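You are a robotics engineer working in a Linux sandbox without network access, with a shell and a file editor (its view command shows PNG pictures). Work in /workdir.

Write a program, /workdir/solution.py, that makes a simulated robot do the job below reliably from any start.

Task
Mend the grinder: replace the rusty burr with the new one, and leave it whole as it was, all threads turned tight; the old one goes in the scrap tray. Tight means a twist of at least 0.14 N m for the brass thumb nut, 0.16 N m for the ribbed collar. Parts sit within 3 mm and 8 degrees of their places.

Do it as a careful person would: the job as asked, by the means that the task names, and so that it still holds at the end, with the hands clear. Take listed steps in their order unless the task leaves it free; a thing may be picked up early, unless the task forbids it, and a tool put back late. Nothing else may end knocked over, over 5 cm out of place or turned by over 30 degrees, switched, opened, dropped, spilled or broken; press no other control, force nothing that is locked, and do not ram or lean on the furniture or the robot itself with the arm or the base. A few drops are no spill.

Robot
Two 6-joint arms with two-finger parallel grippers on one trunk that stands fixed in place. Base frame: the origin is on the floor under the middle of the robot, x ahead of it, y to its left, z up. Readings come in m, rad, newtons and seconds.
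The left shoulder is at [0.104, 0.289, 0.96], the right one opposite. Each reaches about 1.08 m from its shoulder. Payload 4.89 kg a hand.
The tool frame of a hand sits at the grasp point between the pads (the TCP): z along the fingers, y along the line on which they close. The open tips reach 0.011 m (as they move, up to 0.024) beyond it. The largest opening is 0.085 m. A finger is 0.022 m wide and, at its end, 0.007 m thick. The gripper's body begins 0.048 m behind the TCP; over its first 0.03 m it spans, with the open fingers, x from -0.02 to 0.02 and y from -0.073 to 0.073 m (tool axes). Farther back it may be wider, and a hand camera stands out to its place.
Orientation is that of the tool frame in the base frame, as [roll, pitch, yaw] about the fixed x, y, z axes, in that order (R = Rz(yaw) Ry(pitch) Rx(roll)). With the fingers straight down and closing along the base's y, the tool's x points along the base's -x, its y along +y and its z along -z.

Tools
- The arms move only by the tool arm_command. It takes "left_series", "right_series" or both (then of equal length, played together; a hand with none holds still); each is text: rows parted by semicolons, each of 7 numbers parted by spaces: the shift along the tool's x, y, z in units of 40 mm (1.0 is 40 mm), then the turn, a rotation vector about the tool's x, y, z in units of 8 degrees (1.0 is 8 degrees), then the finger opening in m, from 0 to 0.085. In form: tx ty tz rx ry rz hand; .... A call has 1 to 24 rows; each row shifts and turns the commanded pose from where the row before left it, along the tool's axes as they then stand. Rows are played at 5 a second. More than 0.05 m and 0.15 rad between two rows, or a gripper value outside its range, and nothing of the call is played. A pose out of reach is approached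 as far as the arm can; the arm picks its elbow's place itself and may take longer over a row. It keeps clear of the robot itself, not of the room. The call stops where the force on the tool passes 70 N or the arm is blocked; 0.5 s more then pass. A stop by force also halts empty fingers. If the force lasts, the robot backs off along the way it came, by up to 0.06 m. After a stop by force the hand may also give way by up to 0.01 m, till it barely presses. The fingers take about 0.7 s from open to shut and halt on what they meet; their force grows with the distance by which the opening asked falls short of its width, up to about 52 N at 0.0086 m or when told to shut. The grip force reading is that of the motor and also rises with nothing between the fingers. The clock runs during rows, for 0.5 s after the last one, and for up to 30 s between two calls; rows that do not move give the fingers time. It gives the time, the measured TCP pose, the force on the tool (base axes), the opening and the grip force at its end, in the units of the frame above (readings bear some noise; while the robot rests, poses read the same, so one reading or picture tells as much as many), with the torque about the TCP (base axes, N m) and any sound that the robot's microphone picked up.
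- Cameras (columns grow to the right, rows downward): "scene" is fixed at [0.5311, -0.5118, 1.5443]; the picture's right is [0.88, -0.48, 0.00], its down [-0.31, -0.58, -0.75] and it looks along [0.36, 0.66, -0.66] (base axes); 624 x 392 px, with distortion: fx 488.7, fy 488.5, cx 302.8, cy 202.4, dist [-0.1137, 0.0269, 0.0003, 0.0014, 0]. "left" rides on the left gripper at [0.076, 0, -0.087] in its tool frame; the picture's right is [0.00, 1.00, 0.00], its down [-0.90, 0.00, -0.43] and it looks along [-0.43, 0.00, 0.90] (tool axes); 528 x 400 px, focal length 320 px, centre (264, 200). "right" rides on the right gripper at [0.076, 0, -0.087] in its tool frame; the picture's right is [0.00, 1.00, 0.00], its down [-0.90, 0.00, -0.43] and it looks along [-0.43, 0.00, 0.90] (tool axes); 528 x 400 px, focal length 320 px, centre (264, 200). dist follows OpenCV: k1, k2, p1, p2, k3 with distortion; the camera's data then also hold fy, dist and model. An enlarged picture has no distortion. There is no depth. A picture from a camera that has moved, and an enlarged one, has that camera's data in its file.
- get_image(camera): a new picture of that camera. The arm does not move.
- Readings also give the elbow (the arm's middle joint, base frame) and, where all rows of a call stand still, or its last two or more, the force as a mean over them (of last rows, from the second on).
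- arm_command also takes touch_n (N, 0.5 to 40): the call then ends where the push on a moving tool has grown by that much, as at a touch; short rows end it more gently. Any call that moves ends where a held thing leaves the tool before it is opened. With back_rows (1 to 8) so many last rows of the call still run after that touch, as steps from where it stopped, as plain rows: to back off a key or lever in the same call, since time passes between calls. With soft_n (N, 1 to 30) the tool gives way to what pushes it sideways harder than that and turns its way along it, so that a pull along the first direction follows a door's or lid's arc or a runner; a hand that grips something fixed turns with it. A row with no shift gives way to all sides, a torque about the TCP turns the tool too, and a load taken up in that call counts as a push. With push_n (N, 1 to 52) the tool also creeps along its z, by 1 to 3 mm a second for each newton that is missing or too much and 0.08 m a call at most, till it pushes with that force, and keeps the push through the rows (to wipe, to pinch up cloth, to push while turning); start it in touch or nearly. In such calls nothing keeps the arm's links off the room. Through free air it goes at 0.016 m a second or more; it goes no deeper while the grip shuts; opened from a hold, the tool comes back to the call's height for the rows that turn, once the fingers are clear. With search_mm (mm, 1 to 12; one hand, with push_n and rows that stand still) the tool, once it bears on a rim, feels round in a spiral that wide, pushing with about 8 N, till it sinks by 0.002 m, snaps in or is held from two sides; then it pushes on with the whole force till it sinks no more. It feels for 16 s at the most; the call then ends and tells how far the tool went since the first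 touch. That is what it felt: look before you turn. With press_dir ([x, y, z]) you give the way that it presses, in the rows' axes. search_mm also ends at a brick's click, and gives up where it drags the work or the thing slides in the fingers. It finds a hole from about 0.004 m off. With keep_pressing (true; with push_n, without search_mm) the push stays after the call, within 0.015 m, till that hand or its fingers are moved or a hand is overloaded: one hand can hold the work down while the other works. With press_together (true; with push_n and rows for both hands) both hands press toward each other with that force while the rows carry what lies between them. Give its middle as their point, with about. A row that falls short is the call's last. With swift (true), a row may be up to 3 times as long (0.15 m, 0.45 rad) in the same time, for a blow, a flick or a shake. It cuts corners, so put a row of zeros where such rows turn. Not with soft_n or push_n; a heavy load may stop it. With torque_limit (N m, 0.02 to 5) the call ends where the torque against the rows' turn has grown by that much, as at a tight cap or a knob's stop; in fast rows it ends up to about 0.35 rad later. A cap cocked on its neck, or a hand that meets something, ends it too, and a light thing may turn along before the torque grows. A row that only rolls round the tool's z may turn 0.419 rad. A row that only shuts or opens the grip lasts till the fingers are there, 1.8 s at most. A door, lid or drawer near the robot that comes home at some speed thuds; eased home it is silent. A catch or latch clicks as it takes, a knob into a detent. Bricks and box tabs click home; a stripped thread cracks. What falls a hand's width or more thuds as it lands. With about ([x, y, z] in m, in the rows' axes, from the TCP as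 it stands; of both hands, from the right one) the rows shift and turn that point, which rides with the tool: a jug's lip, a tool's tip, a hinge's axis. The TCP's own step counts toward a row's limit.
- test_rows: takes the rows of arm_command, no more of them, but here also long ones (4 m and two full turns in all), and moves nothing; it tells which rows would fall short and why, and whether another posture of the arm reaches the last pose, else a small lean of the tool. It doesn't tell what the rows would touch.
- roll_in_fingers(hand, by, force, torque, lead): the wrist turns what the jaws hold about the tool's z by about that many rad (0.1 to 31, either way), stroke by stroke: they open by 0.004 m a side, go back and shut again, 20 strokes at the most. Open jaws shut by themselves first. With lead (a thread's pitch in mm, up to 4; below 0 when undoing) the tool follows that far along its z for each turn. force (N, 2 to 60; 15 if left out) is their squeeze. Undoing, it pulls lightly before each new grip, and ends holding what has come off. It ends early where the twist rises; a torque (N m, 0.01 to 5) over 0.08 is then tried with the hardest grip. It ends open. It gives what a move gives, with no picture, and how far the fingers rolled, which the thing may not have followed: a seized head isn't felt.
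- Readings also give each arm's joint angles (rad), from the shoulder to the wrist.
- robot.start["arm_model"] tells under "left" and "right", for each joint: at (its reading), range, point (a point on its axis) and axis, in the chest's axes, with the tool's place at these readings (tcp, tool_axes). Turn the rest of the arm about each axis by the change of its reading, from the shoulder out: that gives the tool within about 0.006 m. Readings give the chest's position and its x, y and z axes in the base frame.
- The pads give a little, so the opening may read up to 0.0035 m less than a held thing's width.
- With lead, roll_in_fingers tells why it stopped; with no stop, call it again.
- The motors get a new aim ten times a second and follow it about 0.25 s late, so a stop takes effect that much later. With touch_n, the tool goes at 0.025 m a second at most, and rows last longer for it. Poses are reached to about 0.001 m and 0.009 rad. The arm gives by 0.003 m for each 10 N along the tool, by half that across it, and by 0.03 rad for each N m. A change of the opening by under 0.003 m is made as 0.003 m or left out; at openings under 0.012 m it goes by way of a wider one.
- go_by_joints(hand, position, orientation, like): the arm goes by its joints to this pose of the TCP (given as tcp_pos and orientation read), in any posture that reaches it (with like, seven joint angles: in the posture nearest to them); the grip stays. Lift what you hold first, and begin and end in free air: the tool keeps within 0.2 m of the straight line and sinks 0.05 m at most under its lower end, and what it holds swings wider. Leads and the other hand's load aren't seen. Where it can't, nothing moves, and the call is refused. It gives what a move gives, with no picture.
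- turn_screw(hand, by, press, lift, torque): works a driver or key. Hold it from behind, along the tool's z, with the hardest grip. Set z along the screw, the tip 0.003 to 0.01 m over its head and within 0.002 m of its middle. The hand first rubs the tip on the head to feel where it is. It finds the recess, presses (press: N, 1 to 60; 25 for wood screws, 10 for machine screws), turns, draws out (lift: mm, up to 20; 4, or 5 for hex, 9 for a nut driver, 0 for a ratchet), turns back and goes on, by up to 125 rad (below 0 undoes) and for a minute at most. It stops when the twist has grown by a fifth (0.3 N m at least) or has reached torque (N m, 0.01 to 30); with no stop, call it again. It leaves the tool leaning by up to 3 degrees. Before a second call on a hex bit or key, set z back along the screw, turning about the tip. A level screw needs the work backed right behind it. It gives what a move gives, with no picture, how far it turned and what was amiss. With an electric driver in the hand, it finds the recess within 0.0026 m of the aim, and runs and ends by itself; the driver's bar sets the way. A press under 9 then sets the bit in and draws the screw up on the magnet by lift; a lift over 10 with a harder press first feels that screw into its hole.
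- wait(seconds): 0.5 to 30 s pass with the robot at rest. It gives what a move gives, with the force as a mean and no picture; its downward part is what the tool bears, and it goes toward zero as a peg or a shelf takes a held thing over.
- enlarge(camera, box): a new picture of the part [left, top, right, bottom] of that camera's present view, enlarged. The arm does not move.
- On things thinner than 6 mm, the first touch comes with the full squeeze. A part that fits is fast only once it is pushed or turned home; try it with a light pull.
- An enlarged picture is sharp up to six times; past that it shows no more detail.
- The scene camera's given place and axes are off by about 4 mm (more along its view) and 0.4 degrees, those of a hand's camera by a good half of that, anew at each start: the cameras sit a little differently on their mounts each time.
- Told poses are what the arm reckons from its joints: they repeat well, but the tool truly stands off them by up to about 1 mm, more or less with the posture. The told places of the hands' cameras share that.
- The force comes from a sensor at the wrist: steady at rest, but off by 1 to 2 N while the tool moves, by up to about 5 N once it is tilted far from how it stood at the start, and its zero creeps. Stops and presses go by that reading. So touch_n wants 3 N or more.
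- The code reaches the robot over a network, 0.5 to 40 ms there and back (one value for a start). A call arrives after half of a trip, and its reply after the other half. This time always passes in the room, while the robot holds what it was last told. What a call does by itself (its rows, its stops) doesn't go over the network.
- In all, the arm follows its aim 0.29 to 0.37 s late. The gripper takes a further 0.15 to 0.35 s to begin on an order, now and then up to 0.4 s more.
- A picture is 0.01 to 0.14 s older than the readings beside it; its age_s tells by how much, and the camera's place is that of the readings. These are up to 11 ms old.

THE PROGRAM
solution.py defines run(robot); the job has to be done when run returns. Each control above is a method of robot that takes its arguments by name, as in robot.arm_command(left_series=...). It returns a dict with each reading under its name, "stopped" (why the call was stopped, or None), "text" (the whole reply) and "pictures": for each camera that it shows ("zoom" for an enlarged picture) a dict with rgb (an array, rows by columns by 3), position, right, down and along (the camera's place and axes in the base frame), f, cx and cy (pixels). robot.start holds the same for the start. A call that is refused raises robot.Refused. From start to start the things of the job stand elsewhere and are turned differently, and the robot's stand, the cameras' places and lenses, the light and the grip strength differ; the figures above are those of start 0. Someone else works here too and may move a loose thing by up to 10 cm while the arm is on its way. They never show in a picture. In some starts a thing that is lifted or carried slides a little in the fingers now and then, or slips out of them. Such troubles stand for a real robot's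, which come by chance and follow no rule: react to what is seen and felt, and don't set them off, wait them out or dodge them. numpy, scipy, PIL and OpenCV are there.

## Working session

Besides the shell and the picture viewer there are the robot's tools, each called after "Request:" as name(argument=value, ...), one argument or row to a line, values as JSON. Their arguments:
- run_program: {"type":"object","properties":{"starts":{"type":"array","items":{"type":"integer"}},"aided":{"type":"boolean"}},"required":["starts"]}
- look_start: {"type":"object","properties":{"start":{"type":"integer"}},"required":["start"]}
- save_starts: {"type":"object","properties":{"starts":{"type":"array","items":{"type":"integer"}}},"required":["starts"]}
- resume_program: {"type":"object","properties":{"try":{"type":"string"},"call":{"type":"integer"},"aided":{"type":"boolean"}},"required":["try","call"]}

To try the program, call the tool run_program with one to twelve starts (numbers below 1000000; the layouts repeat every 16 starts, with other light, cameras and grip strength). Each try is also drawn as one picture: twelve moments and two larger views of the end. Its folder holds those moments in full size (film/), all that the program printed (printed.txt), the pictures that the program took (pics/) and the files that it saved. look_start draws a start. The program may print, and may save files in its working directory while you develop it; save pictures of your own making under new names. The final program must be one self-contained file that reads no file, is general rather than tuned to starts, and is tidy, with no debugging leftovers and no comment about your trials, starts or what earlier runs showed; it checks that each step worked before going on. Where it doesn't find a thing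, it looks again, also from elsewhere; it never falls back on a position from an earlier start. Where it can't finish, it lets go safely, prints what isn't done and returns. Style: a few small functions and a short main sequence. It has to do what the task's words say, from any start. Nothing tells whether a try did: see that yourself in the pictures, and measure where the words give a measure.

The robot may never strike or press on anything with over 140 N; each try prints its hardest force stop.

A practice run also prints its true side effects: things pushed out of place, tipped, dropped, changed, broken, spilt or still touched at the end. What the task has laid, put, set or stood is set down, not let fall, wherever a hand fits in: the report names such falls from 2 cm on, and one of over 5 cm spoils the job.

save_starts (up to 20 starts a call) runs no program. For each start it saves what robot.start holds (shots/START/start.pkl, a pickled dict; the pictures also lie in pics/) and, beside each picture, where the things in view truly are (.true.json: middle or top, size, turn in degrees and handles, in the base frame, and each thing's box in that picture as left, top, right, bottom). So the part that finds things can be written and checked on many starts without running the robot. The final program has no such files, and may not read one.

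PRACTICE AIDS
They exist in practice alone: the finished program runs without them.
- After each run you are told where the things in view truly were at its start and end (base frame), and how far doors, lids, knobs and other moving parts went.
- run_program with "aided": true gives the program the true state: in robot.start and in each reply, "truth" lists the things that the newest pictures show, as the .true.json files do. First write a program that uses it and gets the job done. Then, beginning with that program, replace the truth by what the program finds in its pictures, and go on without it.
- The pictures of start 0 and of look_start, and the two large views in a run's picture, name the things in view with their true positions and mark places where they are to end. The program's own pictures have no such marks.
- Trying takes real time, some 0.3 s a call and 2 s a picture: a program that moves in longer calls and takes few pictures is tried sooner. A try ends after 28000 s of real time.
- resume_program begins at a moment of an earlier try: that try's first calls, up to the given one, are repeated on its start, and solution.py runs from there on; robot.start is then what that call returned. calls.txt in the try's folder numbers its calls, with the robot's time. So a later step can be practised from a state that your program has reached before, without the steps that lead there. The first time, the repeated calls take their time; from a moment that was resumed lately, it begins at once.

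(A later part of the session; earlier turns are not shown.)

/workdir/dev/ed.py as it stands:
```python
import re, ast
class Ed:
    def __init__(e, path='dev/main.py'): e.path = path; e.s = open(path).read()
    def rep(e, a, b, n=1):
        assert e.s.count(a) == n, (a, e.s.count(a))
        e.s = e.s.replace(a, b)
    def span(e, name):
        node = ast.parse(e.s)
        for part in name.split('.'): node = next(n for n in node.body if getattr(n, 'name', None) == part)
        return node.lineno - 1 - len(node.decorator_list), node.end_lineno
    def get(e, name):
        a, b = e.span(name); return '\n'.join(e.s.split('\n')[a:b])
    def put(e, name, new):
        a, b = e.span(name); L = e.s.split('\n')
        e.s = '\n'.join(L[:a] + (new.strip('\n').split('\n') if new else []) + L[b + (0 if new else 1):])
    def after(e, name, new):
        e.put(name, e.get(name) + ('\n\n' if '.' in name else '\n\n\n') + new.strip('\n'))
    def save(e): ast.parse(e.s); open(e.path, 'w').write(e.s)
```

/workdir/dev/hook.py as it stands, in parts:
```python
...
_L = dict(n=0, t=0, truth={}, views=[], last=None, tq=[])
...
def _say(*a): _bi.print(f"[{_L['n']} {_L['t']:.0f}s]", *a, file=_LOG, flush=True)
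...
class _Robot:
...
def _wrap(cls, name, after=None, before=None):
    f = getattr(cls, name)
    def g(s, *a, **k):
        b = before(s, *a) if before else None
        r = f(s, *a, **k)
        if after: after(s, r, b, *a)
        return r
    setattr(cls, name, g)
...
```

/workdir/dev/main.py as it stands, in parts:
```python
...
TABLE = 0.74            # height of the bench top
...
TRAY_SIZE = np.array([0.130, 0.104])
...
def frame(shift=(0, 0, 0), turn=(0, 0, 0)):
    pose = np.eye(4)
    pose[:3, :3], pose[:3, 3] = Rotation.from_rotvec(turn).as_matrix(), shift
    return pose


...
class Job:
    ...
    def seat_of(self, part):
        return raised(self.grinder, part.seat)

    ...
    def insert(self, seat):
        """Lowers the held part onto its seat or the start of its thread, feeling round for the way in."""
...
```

Request:
run_program(
  starts=[50,51,52,53,54,55,56,57,58,59,60,61],
  aided=true,
)

```text
start 50: the program ran to its end; ended at 942 s after 288 calls; force stops 0; side effects: none; picture: runs/042_start50/film.png
truly, at the start (base frame, m): coffee grinder middle [0.798, 0.004, 0.808], turned -94.0 degrees; new burr middle [0.957, -0.079, 0.755], turned 21.0 degrees; bean hopper middle [0.803, 0.004, 0.899], turned -94.0 degrees; hopper lid middle [0.803, 0.004, 0.941], turned -94.0 degrees; ribbed collar middle [0.803, 0.004, 0.857], turned -94.0 degrees; scrap top [0.94, -0.2, 0.744], turned -90.0 degrees
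truly, at the end (base frame, m): coffee grinder middle [0.798, 0.004, 0.808], turned -94.0 degrees; bean hopper middle [0.802, 0.004, 0.899], turned -98.0 degrees; hopper lid middle [0.802, 0.004, 0.941], turned -95.0 degrees; ribbed collar middle [0.803, 0.004, 0.858], turned -93.0 degrees; rusty burr middle [0.937, -0.199, 0.759], turned -90.0 degrees; scrap top [0.94, -0.2, 0.744], turned -90.0 degrees
truly, parts that move: spares box lid flap turns from 90 (shut) to 0 (open) degrees: 0 at the start, 0 to 0 on the way, 0 at the end; spares box left lid wing turns from 90 (shut) to 0 (open) degrees: 0 at the start, 0 to 0 on the way, 0 at the end; spares box lid turns from 90 (shut) to 0 (open) degrees: 0 at the start, 0 to 0 on the way, 0 at the end; spares box right lid wing turns from 90 (shut) to 0 (open) degrees: 0 at the start, 0 to 0 on the way, 0 at the end
0 drops 0 slips [286] The grinder is mended.

start 51: the program ran to its end; ended at 961 s after 289 calls; force stops 0; side effects: none; picture: runs/042_start51/film.png
truly, at the start (base frame, m): coffee grinder middle [0.646, 0.035, 0.808], turned -115.0 degrees; new burr middle [0.785, 0.119, 0.755], turned 25.0 degrees; bean hopper middle [0.651, 0.033, 0.899], turned -115.0 degrees; hopper lid middle [0.651, 0.033, 0.941], turned -115.0 degrees; ribbed collar middle [0.651, 0.033, 0.857], turned -115.0 degrees; scrap top [0.79, -0.15, 0.744], turned -90.0 degrees; yellow carton middle [0.615, -0.295, 0.749], turned -86.0 degrees
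truly, at the end (base frame, m): coffee grinder middle [0.646, 0.035, 0.808], turned -115.0 degrees; bean hopper middle [0.651, 0.033, 0.899], turned -114.0 degrees; hopper lid middle [0.651, 0.032, 0.941], turned -116.0 degrees; ribbed collar middle [0.651, 0.033, 0.858], turned -113.0 degrees; rusty burr middle [0.789, -0.151, 0.759], turned -135.0 degrees; scrap top [0.79, -0.15, 0.744], turned -90.0 degrees
truly, parts that move: spares box lid flap turns from 90 (shut) to 0 (open) degrees: 0 at the start, 0 to 0 on the way, 0 at the end; spares box left lid wing turns from 90 (shut) to 0 (open) degrees: 0 at the start, 0 to 0 on the way, 0 at the end; spares box lid turns from 90 (shut) to 0 (open) degrees: 0 at the start, 0 to 0 on the way, 0 at the end; spares box right lid wing turns from 90 (shut) to 0 (open) degrees: 0 at the start, 0 to 0 on the way, 0 at the end
0 drops 0 slips [287] The grinder is mended.

start 52: the program ran to its end; ended at 946 s after 289 calls; force stops 0; side effects: none; picture: runs/042_start52/film.png
truly, at the start (base frame, m): coffee grinder middle [0.876, 0.076, 0.808], turned -107.0 degrees; new burr middle [0.721, -0.055, 0.755], turned -44.0 degrees; bean hopper middle [0.881, 0.075, 0.899], turned -107.0 degrees; hopper lid middle [0.881, 0.075, 0.941], turned -107.0 degrees; ribbed collar middle [0.881, 0.075, 0.857], turned -107.0 degrees; scrap top [0.841, -0.179, 0.744], turned -156.0 degrees; yellow plug middle [0.836, 0.365, 0.746], turned -90.0 degrees; yellow plug middle [0.836, 0.405, 0.746], turned -90.0 degrees; purple plug middle [0.836, 0.44, 0.746], turned -90.0 degrees
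truly, at the end (base frame, m): coffee grinder middle [0.876, 0.076, 0.808], turned -107.0 degrees; bean hopper middle [0.88, 0.075, 0.899], turned -105.0 degrees; hopper lid middle [0.88, 0.075, 0.941], turned -107.0 degrees; ribbed collar middle [0.881, 0.075, 0.858], turned -106.0 degrees; rusty burr middle [0.84, -0.177, 0.759], turned -111.0 degrees; scrap top [0.841, -0.179, 0.744], turned -156.0 degrees
truly, parts that move: spares box lid flap turns from 90 (shut) to 0 (open) degrees: 0 at the start, 0 to 0 on the way, 0 at the end; spares box left lid wing turns from 90 (shut) to 0 (open) degrees: 0 at the start, 0 to 0 on the way, 0 at the end; spares box lid turns from 90 (shut) to 0 (open) degrees: 0 at the start, 0 to 0 on the way, 0 at the end; spares box right lid wing turns from 90 (shut) to 0 (open) degrees: 0 at the start, 0 to 0 on the way, 0 at the end
0 drops 0 slips [287] The grinder is mended.

start 53: the program ran to its end; ended at 999 s after 308 calls; force stops 0; side effects: none; picture: runs/042_start53/film.png
truly, at the start (base frame, m): coffee grinder middle [0.813, 0.127, 0.808], turned -120.0 degrees; new burr middle [0.894, -0.015, 0.755], turned 9.0 degrees; bean hopper middle [0.817, 0.124, 0.899], turned -120.0 degrees; hopper lid middle [0.817, 0.124, 0.941], turned -120.0 degrees; ribbed collar middle [0.817, 0.124, 0.857], turned -120.0 degrees; scrap top [0.808, -0.121, 0.744], turned 104.0 degrees; yellow carton middle [0.715, -0.245, 0.749], turned -86.0 degrees; green tape roll middle [0.797, -0.245, 0.749], turned -90.0 degrees; scrap tray middle [0.808, -0.121, 0.751], turned 104.0 degrees
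truly, at the end (base frame, m): coffee grinder middle [0.813, 0.127, 0.808], turned -120.0 degrees; bean hopper middle [0.816, 0.125, 0.899], turned -122.0 degrees; hopper lid middle [0.816, 0.126, 0.941], turned -121.0 degrees; ribbed collar middle [0.817, 0.124, 0.858], turned -117.0 degrees; rusty burr middle [0.808, -0.119, 0.759], turned -121.0 degrees; scrap top [0.808, -0.121, 0.744], turned 104.0 degrees
truly, parts that move: spares box lid flap turns from 90 (shut) to 0 (open) degrees: 0 at the start, 0 to 0 on the way, 0 at the end; spares box left lid wing turns from 90 (shut) to 0 (open) degrees: 0 at the start, 0 to 0 on the way, 0 at the end; spares box lid turns from 90 (shut) to 0 (open) degrees: 0 at the start, 0 to 0 on the way, 0 at the end; spares box right lid wing turns from 90 (shut) to 0 (open) degrees: 0 at the start, 0 to 0 on the way, 0 at the end
0 drops 0 slips [178] the fingers did not close on the thumb nut | [306] The grinder is mended.

start 54: the program ran to its end; ended at 935 s after 291 calls; force stops 0; side effects: none; picture: runs/042_start54/film.png
truly, at the start (base frame, m): coffee grinder middle [0.725, 0.241, 0.808], turned -137.0 degrees; new burr middle [0.581, 0.048, 0.755], turned 144.0 degrees; bean hopper middle [0.728, 0.238, 0.899], turned -137.0 degrees; hopper lid middle [0.728, 0.238, 0.941], turned -137.0 degrees; ribbed collar middle [0.728, 0.238, 0.857], turned -137.0 degrees; scrap top [0.79, 0.0, 0.744], turned -90.0 degrees
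truly, at the end (base frame, m): coffee grinder middle [0.725, 0.241, 0.808], turned -137.0 degrees; bean hopper middle [0.727, 0.238, 0.899], turned -139.0 degrees; hopper lid middle [0.727, 0.237, 0.941], turned -137.0 degrees; ribbed collar middle [0.728, 0.238, 0.858], turned -135.0 degrees; rusty burr middle [0.787, 0.001, 0.759], turned -135.0 degrees; scrap top [0.79, 0.0, 0.744], turned -90.0 degrees
truly, parts that move: spares box lid flap turns from 90 (shut) to 0 (open) degrees: 0 at the start, 0 to 0 on the way, 0 at the end; spares box left lid wing turns from 90 (shut) to 0 (open) degrees: 0 at the start, 0 to 0 on the way, 0 at the end; spares box lid turns from 90 (shut) to 0 (open) degrees: 0 at the start, 0 to 0 on the way, 0 at the end; spares box right lid wing turns from 90 (shut) to 0 (open) degrees: 0 at the start, 0 to 0 on the way, 0 at the end
0 drops 0 slips [289] The grinder is mended.

start 55: the program ran to its end; ended at 969 s after 289 calls; force stops 0; side effects: none; picture: runs/042_start55/film.png
truly, at the start (base frame, m): coffee grinder middle [0.823, 0.256, 0.808], turned -112.0 degrees; new burr middle [0.63, -0.073, 0.755], turned 139.0 degrees; bean hopper middle [0.828, 0.254, 0.899], turned -112.0 degrees; hopper lid middle [0.828, 0.254, 0.941], turned -112.0 degrees; ribbed collar middle [0.828, 0.254, 0.857], turned -112.0 degrees; scrap top [0.722, -0.004, 0.744], turned -92.0 degrees; yellow carton middle [0.665, -0.145, 0.749], turned -86.0 degrees; scrap tray middle [0.722, -0.004, 0.751], turned -92.0 degrees; green tape roll middle [0.747, -0.145, 0.749], turned -90.0 degrees; orange carton middle [0.825, -0.145, 0.749], turned -96.0 degrees
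truly, at the end (base frame, m): coffee grinder middle [0.823, 0.256, 0.808], turned -112.0 degrees; bean hopper middle [0.827, 0.254, 0.899], turned -115.0 degrees; hopper lid middle [0.827, 0.254, 0.941], turned -112.0 degrees; ribbed collar middle [0.828, 0.254, 0.858], turned -22.0 degrees; rusty burr middle [0.721, -0.003, 0.759], turned -137.0 degrees; scrap top [0.722, -0.004, 0.744], turned -92.0 degrees
truly, parts that move: spares box lid flap turns from 90 (shut) to 0 (open) degrees: 0 at the start, 0 to 0 on the way, 0 at the end; spares box left lid wing turns from 90 (shut) to 0 (open) degrees: 0 at the start, 0 to 0 on the way, 0 at the end; spares box lid turns from 90 (shut) to 0 (open) degrees: 0 at the start, 0 to 0 on the way, 0 at the end; spares box right lid wing turns from 90 (shut) to 0 (open) degrees: 0 at the start, 0 to 0 on the way, 0 at the end; spares box left back ear turns from 90 (shut) to 0 (open) degrees: 0 at the start, 0 to 0 on the way, 0 at the end
0 drops 0 slips [287] The grinder is mended.

start 56: the program ran to its end; ended at 976 s after 310 calls; force stops 0; side effects: none; picture: runs/042_start56/film.png
truly, at the start (base frame, m): coffee grinder middle [0.909, 0.181, 0.808], turned -139.0 degrees; new burr middle [0.765, 0.08, 0.755], turned 9.0 degrees; bean hopper middle [0.912, 0.177, 0.899], turned -139.0 degrees; hopper lid middle [0.912, 0.177, 0.941], turned -139.0 degrees; ribbed collar middle [0.912, 0.177, 0.857], turned -139.0 degrees; scrap top [0.864, -0.084, 0.744], turned -152.0 degrees; yellow plug middle [0.836, 0.465, 0.746], turned -90.0 degrees; yellow plug middle [0.836, 0.505, 0.746], turned -90.0 degrees
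truly, at the end (base frame, m): coffee grinder middle [0.909, 0.181, 0.808], turned -139.0 degrees; bean hopper middle [0.912, 0.178, 0.899], turned -138.0 degrees; hopper lid middle [0.912, 0.178, 0.941], turned -139.0 degrees; ribbed collar middle [0.912, 0.177, 0.858], turned -136.0 degrees; rusty burr middle [0.865, -0.083, 0.759], turned -153.0 degrees; scrap top [0.864, -0.084, 0.744], turned -152.0 degrees
truly, parts that move: spares box lid flap turns from 90 (shut) to 0 (open) degrees: 0 at the start, 0 to 0 on the way, 0 at the end; spares box left lid wing turns from 90 (shut) to 0 (open) degrees: 0 at the start, 0 to 0 on the way, 0 at the end; spares box lid turns from 90 (shut) to 0 (open) degrees: 0 at the start, 0 to 0 on the way, 0 at the end; spares box right lid wing turns from 90 (shut) to 0 (open) degrees: 0 at the start, 0 to 0 on the way, 0 at the end
0 drops 0 slips [178] the fingers did not close on the thumb nut | [308] The grinder is mended.

start 57: the program ran to its end; ended at 987 s after 308 calls; force stops 0; side effects: none; picture: runs/042_start57/film.png
truly, at the start (base frame, m): coffee grinder middle [0.845, 0.178, 0.808], turned -63.0 degrees; new burr middle [0.821, -0.022, 0.755], turned -157.0 degrees; bean hopper middle [0.85, 0.18, 0.899], turned -63.0 degrees; hopper lid middle [0.85, 0.18, 0.941], turned -63.0 degrees; ribbed collar middle [0.85, 0.18, 0.857], turned -63.0 degrees; scrap top [0.969, -0.035, 0.744], turned 28.0 degrees
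truly, at the end (base frame, m): coffee grinder middle [0.845, 0.178, 0.808], turned -63.0 degrees; bean hopper middle [0.85, 0.181, 0.899], turned -61.0 degrees; hopper lid middle [0.85, 0.18, 0.941], turned -63.0 degrees; ribbed collar middle [0.85, 0.18, 0.858], turned -60.0 degrees; rusty burr middle [0.967, -0.034, 0.759], turned -62.0 degrees; scrap top [0.969, -0.035, 0.744], turned 28.0 degrees
truly, parts that move: spares box lid flap turns from 90 (shut) to 0 (open) degrees: 0 at the start, 0 to 0 on the way, 0 at the end; spares box left lid wing turns from 90 (shut) to 0 (open) degrees: 0 at the start, 0 to 0 on the way, 0 at the end; spares box lid turns from 90 (shut) to 0 (open) degrees: 0 at the start, 0 to 0 on the way, 0 at the end; spares box right lid wing turns from 90 (shut) to 0 (open) degrees: 0 at the start, 0 to 0 on the way, 0 at the end
0 drops 0 slips [178] the fingers did not close on the thumb nut | [306] The grinder is mended.

start 58: the program ran to its end; ended at 961 s after 288 calls; force stops 0; side effects: none; picture: runs/042_start58/film.png
truly, at the start (base frame, m): coffee grinder middle [0.707, 0.072, 0.808], turned -38.0 degrees; new burr middle [0.887, -0.046, 0.755], turned -64.0 degrees; bean hopper middle [0.71, 0.076, 0.899], turned -38.0 degrees; hopper lid middle [0.71, 0.076, 0.941], turned -38.0 degrees; ribbed collar middle [0.71, 0.076, 0.857], turned -38.0 degrees; scrap top [0.84, -0.15, 0.744], turned -90.0 degrees; yellow carton middle [0.665, -0.295, 0.749], turned -86.0 degrees; green tape roll middle [0.747, -0.295, 0.749], turned -90.0 degrees
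truly, at the end (base frame, m): coffee grinder middle [0.707, 0.072, 0.808], turned -38.0 degrees; bean hopper middle [0.709, 0.077, 0.899], turned -38.0 degrees; hopper lid middle [0.709, 0.076, 0.941], turned -38.0 degrees; ribbed collar middle [0.71, 0.076, 0.858], turned -37.0 degrees; rusty burr middle [0.838, -0.149, 0.759], turned -89.0 degrees; scrap top [0.84, -0.15, 0.744], turned -90.0 degrees
truly, parts that move: spares box lid flap turns from 90 (shut) to 0 (open) degrees: 0 at the start, 0 to 0 on the way, 0 at the end; spares box left lid wing turns from 90 (shut) to 0 (open) degrees: 0 at the start, 0 to 0 on the way, 0 at the end; spares box lid turns from 90 (shut) to 0 (open) degrees: 0 at the start, 0 to 0 on the way, 0 at the end; spares box right lid wing turns from 90 (shut) to 0 (open) degrees: 0 at the start, 0 to 0 on the way, 0 at the end
0 drops 0 slips [286] The grinder is mended.

start 59: the program ran to its end; ended at 1062 s after 357 calls; force stops 0; side effects: none; picture: runs/042_start59/film.png
truly, at the start (base frame, m): coffee grinder middle [0.754, 0.138, 0.808], turned -70.0 degrees; new burr middle [0.702, 0.014, 0.755], turned 65.0 degrees; bean hopper middle [0.759, 0.139, 0.899], turned -70.0 degrees; hopper lid middle [0.759, 0.139, 0.941], turned -70.0 degrees; ribbed collar middle [0.759, 0.139, 0.857], turned -70.0 degrees; scrap top [0.79, -0.05, 0.744], turned -90.0 degrees; yellow carton middle [0.615, -0.195, 0.749], turned -86.0 degrees; green tape roll middle [0.697, -0.195, 0.749], turned -90.0 degrees; yellow plug middle [0.736, 0.515, 0.746], turned -90.0 degrees
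truly, at the end (base frame, m): coffee grinder middle [0.754, 0.138, 0.808], turned -70.0 degrees; bean hopper middle [0.758, 0.14, 0.899], turned -70.0 degrees; hopper lid middle [0.758, 0.141, 0.941], turned -70.0 degrees; ribbed collar middle [0.759, 0.139, 0.858], turned -68.0 degrees; rusty burr middle [0.789, -0.049, 0.759], turned -133.0 degrees; scrap top [0.79, -0.05, 0.744], turned -90.0 degrees
truly, parts that move: spares box lid flap turns from 90 (shut) to 0 (open) degrees: 0 at the start, 0 to 0 on the way, 0 at the end; spares box lid turns from 90 (shut) to 0 (open) degrees: 0 at the start, 0 to 0 on the way, 0 at the end; spares box left lid wing turns from 90 (shut) to 0 (open) degrees: 0 at the start, 0 to 0 on the way, 0 at the end; spares box right lid wing turns from 90 (shut) to 0 (open) degrees: 0 at the start, 0 to 0 on the way, 0 at the end
0 drops 1 slips [227] the fingers did not close on the thumb nut | [355] The grinder is mended.

start 60: the program ran to its end; ended at 964 s after 290 calls; force stops 0; side effects: none; picture: runs/042_start60/film.png
truly, at the start (base frame, m): coffee grinder middle [0.804, 0.193, 0.808], turned -100.0 degrees; new burr middle [0.715, -0.043, 0.755], turned -92.0 degrees; bean hopper middle [0.809, 0.193, 0.899], turned -100.0 degrees; hopper lid middle [0.809, 0.193, 0.941], turned -100.0 degrees; ribbed collar middle [0.809, 0.193, 0.857], turned -100.0 degrees; scrap top [0.854, -0.055, 0.744], turned 177.0 degrees
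truly, at the end (base frame, m): coffee grinder middle [0.804, 0.193, 0.808], turned -100.0 degrees; bean hopper middle [0.809, 0.193, 0.899], turned -102.0 degrees; hopper lid middle [0.809, 0.193, 0.941], turned -101.0 degrees; ribbed collar middle [0.809, 0.193, 0.858], turned -98.0 degrees; rusty burr middle [0.852, -0.055, 0.759], turned -138.0 degrees; scrap top [0.854, -0.055, 0.744], turned 177.0 degrees
truly, parts that move: spares box lid flap turns from 90 (shut) to 0 (open) degrees: 0 at the start, 0 to 0 on the way, 0 at the end; spares box left lid wing turns from 90 (shut) to 0 (open) degrees: 0 at the start, 0 to 0 on the way, 0 at the end; spares box lid turns from 90 (shut) to 0 (open) degrees: 0 at the start, 0 to 0 on the way, 0 at the end; spares box right lid wing turns from 90 (shut) to 0 (open) degrees: 0 at the start, 0 to 0 on the way, 0 at the end
0 drops 0 slips [288] The grinder is mended.

start 61: the program ran to its end; ended at 1002 s after 310 calls; force stops 0; side effects: none; picture: runs/042_start61/film.png
truly, at the start (base frame, m): coffee grinder middle [0.851, 0.075, 0.808], turned -87.0 degrees; new burr middle [0.686, -0.175, 0.755], turned 118.0 degrees; bean hopper middle [0.856, 0.076, 0.899], turned -87.0 degrees; hopper lid middle [0.856, 0.076, 0.941], turned -87.0 degrees; ribbed collar middle [0.856, 0.076, 0.857], turned -87.0 degrees; scrap top [0.657, 0.075, 0.744], turned 162.0 degrees
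truly, at the end (base frame, m): coffee grinder middle [0.851, 0.075, 0.808], turned -87.0 degrees; bean hopper middle [0.856, 0.076, 0.899], turned -88.0 degrees; hopper lid middle [0.856, 0.075, 0.941], turned -89.0 degrees; ribbed collar middle [0.856, 0.075, 0.858], turned -85.0 degrees; rusty burr middle [0.655, 0.074, 0.759], turned -119.0 degrees; scrap top [0.657, 0.075, 0.744], turned 162.0 degrees
truly, parts that move: spares box lid flap turns from 90 (shut) to 0 (open) degrees: 0 at the start, 0 to 0 on the way, 0 at the end; spares box lid turns from 90 (shut) to 0 (open) degrees: 0 at the start, 0 to 0 on the way, 0 at the end; spares box left lid wing turns from 90 (shut) to 0 (open) degrees: 0 at the start, 0 to 0 on the way, 0 at the end; spares box right lid wing turns from 90 (shut) to 0 (open) degrees: 0 at the start, 0 to 0 on the way, 0 at the end; spares box back wall turns from 90 (shut) to 0 (open) degrees: -0 at the start, -0 to -0 on the way, -0 at the end
0 drops 1 slips [308] The grinder is mended.
```

```bash
cd /workdir; for s in 53 56; do grep -B14 -A12 "did not close" runs/042_start$s/log.txt | cut -c1-200; echo; done; grep -h "took thumb nut" runs/042_*/log.txt | cut -c1-80;  grep -h "took thumb nut" runs/026_*/log.txt | cut -c1-80 | head -12
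```

```text
[138 509s]   took rusty burr tilt 5 op 0.0175 ff 37.2
[144 516s]   hold rusty burr in tool [ 0.23 -0.   12.16] changed [ 0.06 -0.    0.69] turn 0.0 share 0.70 op 0.0175 ff 37.6
[146 519s]   lower gap -1.3 F [0.5, 0.1, 1.1]
[150 523s] located rusty burr [ 807.72 -118.98  773.36] sl 0.2 share 0.99 vs expected [0.22 0.33 0.68] err [-0.28  0.02 -0.64] yaw 149.4 true -121.0 tilt 0  G -120.6
[150 523s] ===== mount new burr
[154 528s] located new burr [893.8  -15.28 769.6 ] sl 0.3 share 1.00 vs expected [ 0.35 -0.02  0.14] err [-0.2  -0.28 -0.4 ] yaw -170.9 true 9.0 tilt 0  G -120.6
[157 533s]   took new burr tilt 5 op 0.0168 ff 37.2
[161 538s] located neck [816.85 124.14 848.93] sl 0.3 share 0.88 vs expected [-0.26  0.05  0.13]  SEATED G -120.6
[165 542s]   hold new burr in tool [-0.95 -0.   12.03] changed [0.07 0.   0.79] turn 0.0 share 0.78 op 0.0168 ff 37.9
[167 547s]   lower gap -0.7 F [0.1, 0.0, 1.9]
[168 549s]   press 3 off [-0.18 -0.23 -0.56] F [0.0, -0.3, 1.1] 
[172 554s] located new burr [816.71 124.32 865.12] sl 0.3 share 0.96 vs expected [0.04 0.41 0.91] err [-0.29  0.32  0.12] yaw 150.0 true 59.0 tilt 0 SEATED G -120.2
[172 554s] ===== mount thumb nut
[175 557s] located thumb nut [ 697.4  -135.98  753.66] sl 0.2 share 0.98 vs expected [ 0.08 -0.02 -0.12] err [-0.6   0.02 -0.34] yaw -86.1 true -85.0 tilt 0  G -120.2
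[178 563s] !! the fingers did not close on the thumb nut
[178 563s] RECOVER holding None [0.6991, -0.1364, 0.7649] ff 30.4
[182 567s]     no thumb nut [ 697.4  -135.98  753.66] share 0.14
[184 569s]     no thumb nut [ 697.4  -135.98  753.66] share 0.13
[188 575s]     searching 0 thumb nut ([0.657, -0.053, 0.747], [0.74, 0.754], 'tilt', 0, 'yaw', -98.0)
[189 575s]     sighted thumb nut [656.54 -49.76 755.24] share 1.00
[194 579s] located thumb nut [656.95 -52.69 754.1 ] sl 0.3 share 0.98 vs expected [-40.45  83.29   0.44] err [-0.05  0.31  0.1 ] yaw -86.1 true -98.0 tilt 0  G -120.2
[197 586s]   took thumb nut tilt 0 op 0.0208 ff 38.5
[200 591s] located new burr [816.73 124.36 864.98] sl 0.4 share 0.90 vs expected [ 0.02  0.05 -0.14] err [-0.27  0.36 -0.02] yaw 149.3 true 59.0 tilt 0 SEATED G -120.2
[203 594s]   hold thumb nut in tool [ 0.87  0.   10.8 ] changed [0.   0.   0.87] turn 0.0 share 0.88 op 0.0208 ff 37.4
[205 597s]   lower gap -1.0 F [0.4, -0.4, 1.2]
[206 598s]   press 3 off [ 0.23 -0.45 -0.96] F [-0.4, 0.2, 3.1] 
[207 664s]   roll 31 rolled 18.5 z 0.8932 F [0.0, 0.1, 0.0] 

[138 492s]   took rusty burr tilt 10 op 0.0177 ff 45.2
[144 499s]   hold rusty burr in tool [-1.32  0.   13.67] changed [ 0.21 -0.    1.15] turn 0.0 share 0.73 op 0.0177 ff 46.1
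[146 502s]   lower gap -0.1 F [0.1, 0.1, 1.4]
[150 505s] located rusty burr [865.92 -83.11 774.27] sl 0.1 share 0.98 vs expected [ 0.56 -0.05  0.36] err [ 0.92 -0.11  0.27] yaw 117.4 true -153.0 tilt 0  G -139.6
[150 505s] ===== mount new burr
[154 511s] located new burr [765.27  79.56 770.68] sl 0.2 share 1.00 vs expected [ 0.05 -0.23 -0.31] err [ 0.27 -0.44  0.68] yaw -171.3 true 9.0 tilt 0  G -139.6
[157 517s]   took new burr tilt 0 op 0.0177 ff 45.9
[161 522s] located neck [912.25 177.   849.84] sl 0.1 share 0.91 vs expected [0.15 0.16 1.04]  SEATED G -139.6
[165 525s]   hold new burr in tool [ 0.15 -0.   10.42] changed [0. 0. 1.] turn 0.0 share 0.80 op 0.0177 ff 45.8
[167 530s]   lower gap -1.4 F [0.5, 0.2, 1.1]
[168 531s]   press 3 off [ 0.2   0.35 -1.41] F [0.5, 0.5, 2.7] 
[172 535s] located new burr [912.01 177.5  866.3 ] sl 0.4 share 0.79 vs expected [-0.43  0.14  1.62] err [ 0.01 -0.5   1.3 ] yaw 131.7 true 40.0 tilt 0 SEATED G -139.2
[172 535s] ===== mount thumb nut
[175 538s] located thumb nut [912.36 406.92 754.43] sl 0.4 share 0.98 vs expected [-0.14  0.08 -0.03] err [ 0.36 -0.08  0.43] yaw -139.6 true -140.0 tilt 0  G -139.2
[178 544s] !! the fingers did not close on the thumb nut
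[178 544s] RECOVER holding None [0.9121, 0.4068, 0.7656] ff 32.6
[182 548s]     no thumb nut [912.36 406.92 754.43] share 0.14
[184 550s]     no thumb nut [912.36 406.92 754.43] share 0.23
[188 556s]     searching 0 thumb nut ([0.849, 0.416, 0.747], [0.74, 0.754], 'tilt', 0, 'yaw', -140.0)
[189 556s]     sighted thumb nut [850.4  417.61 754.47] share 0.92
[194 560s] located thumb nut [849.92 416.28 754.35] sl 0.2 share 0.99 vs expected [-62.44   9.36  -0.08] err [0.92 0.28 0.35] yaw -139.6 true -140.0 tilt 0  G -139.2
[197 567s]   took thumb nut tilt 0 op 0.0207 ff 45.9
[200 572s] located new burr [911.86 177.42 866.31] sl 0.4 share 0.81 vs expected [-0.15 -0.07  0.01] err [-0.14 -0.58  1.31] yaw 132.1 true 40.0 tilt 0 SEATED G -139.2
[203 575s]   hold thumb nut in tool [ 0.    0.   11.65] changed [0.   0.   0.61] turn 0.0 share 0.84 op 0.0207 ff 45.3
[205 578s]   lower gap -1.7 F [0.2, 0.5, 1.8]
[206 580s]   press 3 off [ 0.5  -0.69 -1.73] F [3.9, -1.1, 1.9] 
[207 645s]   roll 31 rolled 18.326 z 0.8948 F [0.4, 0.4, 0.2] 

[118 462s]   took thumb nut tilt 1 op 0.0204 ff 37.9
[178 546s]   took thumb nut tilt 0 op 0.0204 ff 37.9
[118 472s]   took thumb nut tilt 1 op 0.0205 ff 38.4
[179 556s]   took thumb nut tilt 0 op 0.0205 ff 39.1
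[118 468s]   took thumb nut tilt 1 op 0.0204 ff 49.2
[179 549s]   took thumb nut tilt 0 op 0.0207 ff 48.5
[118 479s]   took thumb nut tilt 1 op 0.0208 ff 37.5
[197 586s]   took thumb nut tilt 0 op 0.0208 ff 38.5
[118 455s]   took thumb nut tilt 1 op 0.0208 ff 40.3
[178 537s]   took thumb nut tilt 0 op 0.0208 ff 40.7
[118 471s]   took thumb nut tilt 1 op 0.0208 ff 45.0
[179 559s]   took thumb nut tilt 0 op 0.0212 ff 44.8
[118 461s]   took thumb nut tilt 1 op 0.0207 ff 45.8
[197 567s]   took thumb nut tilt 0 op 0.0207 ff 45.9
[118 475s]   took thumb nut tilt 0 op 0.0204 ff 46.3
[197 579s]   took thumb nut tilt 0 op 0.0208 ff 46.2
[118 476s]   took thumb nut tilt 0 op 0.0209 ff 38.1
[178 557s]   took thumb nut tilt 0 op 0.0204 ff 38.0
[119 485s]   took thumb nut tilt 1 op 0.0203 ff 38.1
[246 654s]   took thumb nut tilt 0 op 0.0209 ff 37.9
[119 475s]   took thumb nut tilt 1 op 0.0204 ff 41.5
[180 559s]   took thumb nut tilt 0 op 0.0207 ff 41.9
[119 482s]   took thumb nut tilt 1 op 0.0209 ff 47.9
[179 567s]   took thumb nut tilt 0 op 0.0212 ff 48.1
[114 460s]   took thumb nut tilt 0 op 0.0204 ff 41.7
[173 542s]   took thumb nut tilt 0 op 0.0204 ff 42.3
[114 468s]   took thumb nut tilt 0 op 0.0208 ff 47.4
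[175 554s]   took thumb nut tilt 0 op 0.0204 ff 47.4
[113 458s]   took thumb nut tilt 0 op 0.0205 ff 43.3
[173 538s]   took thumb nut tilt 0 op 0.0205 ff 42.7
[120 474s]   took thumb nut tilt 0 op 0.0207 ff 44.2
[181 559s]   took thumb nut tilt 0 op 0.0207 ff 43.8
[114 462s]   took thumb nut tilt 0 op 0.0204 ff 40.5
[183 560s]   took thumb nut tilt 0 op 0.0204 ff 41.3
[115 452s]   took thumb nut tilt 0 op 0.0204 ff 43.8
[175 533s]   took thumb nut tilt 0 op 0.0204 ff 43.6
```

```bash
cd /workdir; for s in 59 61; do grep -B5 -A22 "slipped" runs/042_start$s/log.txt | cut -c1-190; echo; done; grep -h "end; cpu" runs/042_*/log.txt | tr '\n' ' '
```

```text
[130 500s] located thumb nut [757.95 449.09 754.25] sl 0.5 share 0.99 vs expected [-0.29 -0.01  0.81] err [-0.05  0.09  0.25] yaw -36.0 true -36.0 tilt 0  G -70.6
[130 500s] ===== scrap rusty burr
[135 506s] located rusty burr [758.7  139.42 865.  ] sl 0.3 share 0.82 vs expected [0.22 0.04 0.  ] err [-0.3   0.42  0.  ] yaw -159.6 true -70.0 tilt 0 SEATED G -70.6
[139 516s]   took rusty burr tilt 0 op 0.0168 ff 37.7
[141 517s]   STOP stopped in row 1 (left hand): the held thing left the tool; the commanded pose is now the measured one
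[141 517s] !! the rusty burr slipped out of the fingers
[141 517s] RECOVER holding None [0.7573, 0.1306, 0.9582] ff 26.8
[146 524s]     searching 0 rusty burr ([0.759, 0.139, 0.85], [0.835, 0.865], 'tilt', 0, 'yaw', -70.0)
[147 524s]     no rusty burr [701.1   13.82 770.  ] share 1.00
[154 526s]     no rusty burr [793.9  156.22 865.  ] share 0.41
[163 534s]     tumbled 0.1 rusty burr [756.46 140.04 852.22] tilt 2 axis -24 share 0.66
[165 538s] located rusty burr [758.44 138.89 865.3 ] sl 0.4 share 0.91 vs expected [ 0.34  8.49 95.3 ] err [-0.56 -0.11  0.3 ] yaw 110.3 true -70.0 tilt 0 SEATED G -70.6
[167 542s]   rescue rusty burr slant 0 -> 0 span 17.0 tool tilt 0 in part 0 spin -0.02
[172 553s]   took rusty burr tilt 0 op 0.0168 ff 37.8
[177 560s]   hold rusty burr in tool [-0.39 -0.   10.7 ] changed [0.   0.   3.93] turn 0.0 share 0.70 op 0.0171 ff 37.4
[179 563s]   lower gap -0.2 F [0.0, 0.0, -0.1]
[183 568s] located rusty burr [588.    -1.75 769.92] sl 0.1 share 0.99 vs expected [ 0.03 -0.8   0.15] err [-0.   -0.75 -0.08] yaw 129.4 true -141.0 tilt 0  G -70.6
[186 574s]   took rusty burr tilt 0 op 0.0168 ff 38.1
[193 583s]   hold rusty burr in tool [ 0.93  0.   10.88] changed [0.  0.  3.9] turn 0.0 share 0.73 op 0.0171 ff 38.0
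[195 586s]   lower gap -0.8 F [0.3, -0.3, 1.2]
[199 590s] located rusty burr [789.09 -49.05 773.97] sl 0.1 share 0.98 vs expected [ 0.06 -0.3   0.75] err [ 0.09 -0.05 -0.03] yaw 136.9 true -133.0 tilt 0  G -70.6
[199 590s] ===== mount new burr
[203 594s] located new burr [701.21  14.04 770.65] sl 0.1 share 1.00 vs expected [-0.12 -0.06  0.06] err [-0.79  0.04  0.65] yaw 155.2 true 65.0 tilt 0  G -70.6
[206 600s]   took new burr tilt 0 op 0.0168 ff 37.9
[210 605s] located neck [758.42 139.24 849.74] sl 0.3 share 0.90 vs expected [-0.02  0.35  0.94]  SEATED G -70.6
[214 608s]   hold new burr in tool [ 0.3  -0.   10.95] changed [0.   0.   3.84] turn 0.0 share 0.72 op 0.0171 ff 38.5
[216 613s]   lower gap -0.7 F [-0.1, 0.6, 1.2]
[217 614s]   press 3 off [ 0.59 -0.17 -0.69] F [-0.5, 0.8, 2.9] 

[220 785s] located ring burr [856.02  74.54 860.61] sl 0.1 share 0.68 vs expected [-0.19  0.16  1.58] err [ 0.02 -0.46  0.61] yaw 93.2 true -87.0 tilt 0 SEATED G -86.8
[220 785s] ===== mount collar
[223 788s] located collar [876.06 225.39 778.54] sl 0.0 share 0.73 vs expected [ 0.03 -0.09 -0.04] err [0.06 0.39 1.54] yaw -155.3 true -160.0 tilt 0  G -86.8
[226 795s]   took collar tilt 0 op 0.0568 ff 47.3
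[227 796s]   STOP stopped in row 4 (left hand): the held thing left the tool; the commanded pose is now the measured one
[227 796s] !! the collar slipped out of the fingers
[227 796s] RECOVER holding None [0.8759, 0.2253, 0.8785] ff 1.7
[231 800s]     no collar [875.99 225.3  777.  ] share 0.60
[233 802s]     no collar [875.99 225.3  777.  ] share 0.53
[237 807s]     searching 0 collar ([0.883, 0.184, 0.758], [0.74, 0.777], 'tilt', 0, 'yaw', -157.0)
[238 807s]     sighted collar [881.58 183.43 779.42] share 0.88
[243 814s] located collar [882.64 184.4  778.47] sl 0.1 share 0.71 vs expected [  6.66 -40.9    1.47] err [-0.36  0.4   1.47] yaw -155.3 true -157.0 tilt 0  G -86.8
[246 822s]   took collar tilt 0 op 0.0563 ff 47.6
[249 828s] located ring burr [855.9   74.51 860.89] sl 0.3 share 0.78 vs expected [-0.11 -0.03  0.27] err [-0.1  -0.49  0.89] yaw 93.3 true -87.0 tilt 0 SEATED G -86.8
[252 830s]   hold collar in tool [ 0.47 -0.   -4.57] changed [0. 0. 1.] turn 0.0 share 0.88 op 0.0563 ff 47.9
[254 834s]   lower gap -1.3 F [0.5, 0.9, 0.6]
[255 836s]   press 3 off [ 0.67  1.09 -1.32] F [4.2, 0.4, 3.8] 
[256 903s]   roll 31 rolled 18.151 z 0.8746 F [0.0, -0.1, 0.7] 
[257 927s]   roll 31 rolled 0.489 z 0.875 F [-0.4, -0.4, 0.2] the twist at the wrist rose to the torque asked for
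[261 934s]   bears True [-0.01, -0.02, 0.29, 0.3] z 0.8751
[265 939s] located collar [856.04  75.74 877.41] sl 0.1 share 0.78 vs expected [ 0.14  1.22 -0.08] err [0.04 0.74 1.41] yaw -86.8 true -85.0 tilt 0 SEATED G -86.8
[265 939s] ===== mount hopper
[268 942s] located hopper [785.14 -75.68 810.73] sl 0.0 share 1.00 vs expected [-0.44 -0.01  0.  ] err [0.14 0.32 0.73] yaw -18.2 true -20.0 tilt 0  G -86.8
[271 949s]   took hopper tilt 0 op 0.0035 ff 43.6
[274 954s] located collar [856.2   75.67 877.52] sl 0.1 share 0.98 vs expected [ 0.15 -0.06  0.12] err [0.2  0.67 1.52] yaw -86.8 true -85.0 tilt 0 SEATED G -86.8
[277 957s]   hold hopper in tool [  0.22 -40.    -0.33] changed [ 0.    0.   -0.47] turn 0.0 share 0.68 op 0.0035 ff 44.0
[279 960s]   lower gap -0.2 F [-0.3, -0.3, 0.9]
[280 962s]   press 3 off [-0.06  0.2  -0.22] F [-0.2, -0.1, 3.1] 

[288 942s] end; cpu 13 [289 961s] end; cpu 12 [289 946s] end; cpu 12 [308 999s] end; cpu 13 [291 935s] end; cpu 12 [289 969s] end; cpu 12 [310 976s] end; cpu 12 [308 987s] end; cpu 13 [288 961s] end; cpu 12 [357 1062s] end; cpu 22 [290 964s] end; cpu 14 [310 1002s] end; cpu 14 
```

```bash
cd /workdir; for f in $(grep -l "left the tool" runs/*/log.txt); do if ! grep -q INJECTED $f; then grep -B3 -A2 "STOP.*left the tool" $f | grep -E "took|STOP|RECOVER|hold " | cut -c1-95 | sed "s/; the commanded.*//; s/stopped in//; s/(left hand): the held thing left the tool//" | tr '\n' '|' | sed "s#^#${f:5:12} #"; echo; fi; done | cut -c1-330
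```

```text
026_start36/ [134 493s]   took rusty burr tilt 15 op 0.0178 ff 40.8|[135 494s]   STOP  row 1 |[135 494s] RECOVER holding None [0.8765, 0.0792, 0.9574] ff 29.1|
026_start47/ [201 747s]   took ring burr tilt 0 op 0.0408 ff 50.2|[202 749s]   STOP  row 5 |[202 749s] RECOVER holding None [0.7333, 0.0205, 0.9198] ff 2.0|
042_start59/ [139 516s]   took rusty burr tilt 0 op 0.0168 ff 37.7|[141 517s]   STOP  row 1 |[141 517s] RECOVER holding None [0.7573, 0.1306, 0.9582] ff 26.8|
042_start61/ [226 795s]   took collar tilt 0 op 0.0568 ff 47.3|[227 796s]   STOP  row 4 |[227 796s] RECOVER holding None [0.8759, 0.2253, 0.8785] ff 1.7|
```

```bash
cd /workdir; cat > dev/e52.py <<'E'
import sys; sys.path.insert(0, 'dev')
from ed import Ed
e = Ed()
e.rep("""        if self.tray is not None:
            blocks.append((self.tray, TRAY_SIZE / 2, 0, TABLE + 0.022))
""", """        for side in np.array([(1, 0), (-1, 0), (0, 1), (0, -1)]) * TRAY_SIZE / 2 if self.tray is not None else ():
            blocks.append((self.tray @ frame((*0.9 * side, 0)), TRAY_SIZE / 2 - abs(side), 0.007, TABLE + 0.022))
""")
e.rep("the grinder, the tray and the parts, but for one", "the grinder, the tray's walls and the parts, but for one")
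e.rep("""        yield part.pose
        for number, turn in""", """        if part.fallen and norm((part.pose - self.grinder)[:2, 3]) < 0.03:
            yield self.seat_of(part)
        yield part.pose
        for number, turn in""")
e.save()
E
python3 dev/e52.py; cat > dev/inject2.py <<'E'

# ======== development: drop the part soon after it is lifted ========
import random as _rnd
_CHANCE, _ONLY = 0.4, None
def _arm(s, part):
    if 'rng' not in _L: _L['rng'] = _rnd.Random(repr(s.robot.start['left_tcp_pos']) + repr(s.robot.start['pictures']['left']['rgb'][::50, ::50].sum()))
    g = _L['rng']; _L['drop'] = g.uniform(0.05, 0.11) if g.random() < _CHANCE and (not _ONLY or part.name in _ONLY) else None
for _k in ('put_aside', 'scrap', 'mount'): _wrap(Job, _k, None, _arm)
_getattr = _Robot.__getattr__
def _inject(s, k):
    f = _getattr(s, k)
    if k != 'arm_command': return f
    def g(**kw):
        hand = _L.get('hand')
        if not (hand and hand.part and _L.get('drop')) or 'push_n' in kw or kw.get('touch_n') == 4: return f(**kw)
        key = hand.side + '_series'; rows = kw[key].split('; ')
        gone = np.cumsum([0.04 * norm([float(v) for v in r.split()[:3]]) for r in rows])
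        if gone[-1] <= _L['drop']:
            _L['drop'] -= gone[-1]; return f(**kw)
        n, _L['drop'] = max(0, int(np.argmax(gone > _L['drop'])) - 1), None; w = '%.4f' % (hand.part.span + 0.012)
        rows = rows[:n] + [r.rsplit(' ', 1)[0] + ' ' + w for r in (rows[n:] + ['0 0 0 0 0 0 0'] * 3)[:2]]
        f(**{key: '; '.join(rows[:24])}); r = dict(f(**{key: '0 0 0 0 0 0 0'}))
        _say('INJECTED DROP', hand.part.name, r[hand.side + '_tcp_pos']); _OUT.append('DROP')
        r['stopped'] = 'the held thing left the tool'
        return r
    return g
_Robot.__getattr__ = _inject
E
cat dev/main.py dev/hook.py dev/inject2.py > solution.py; python3 -c "import solution"
```

```text
(no output)
```

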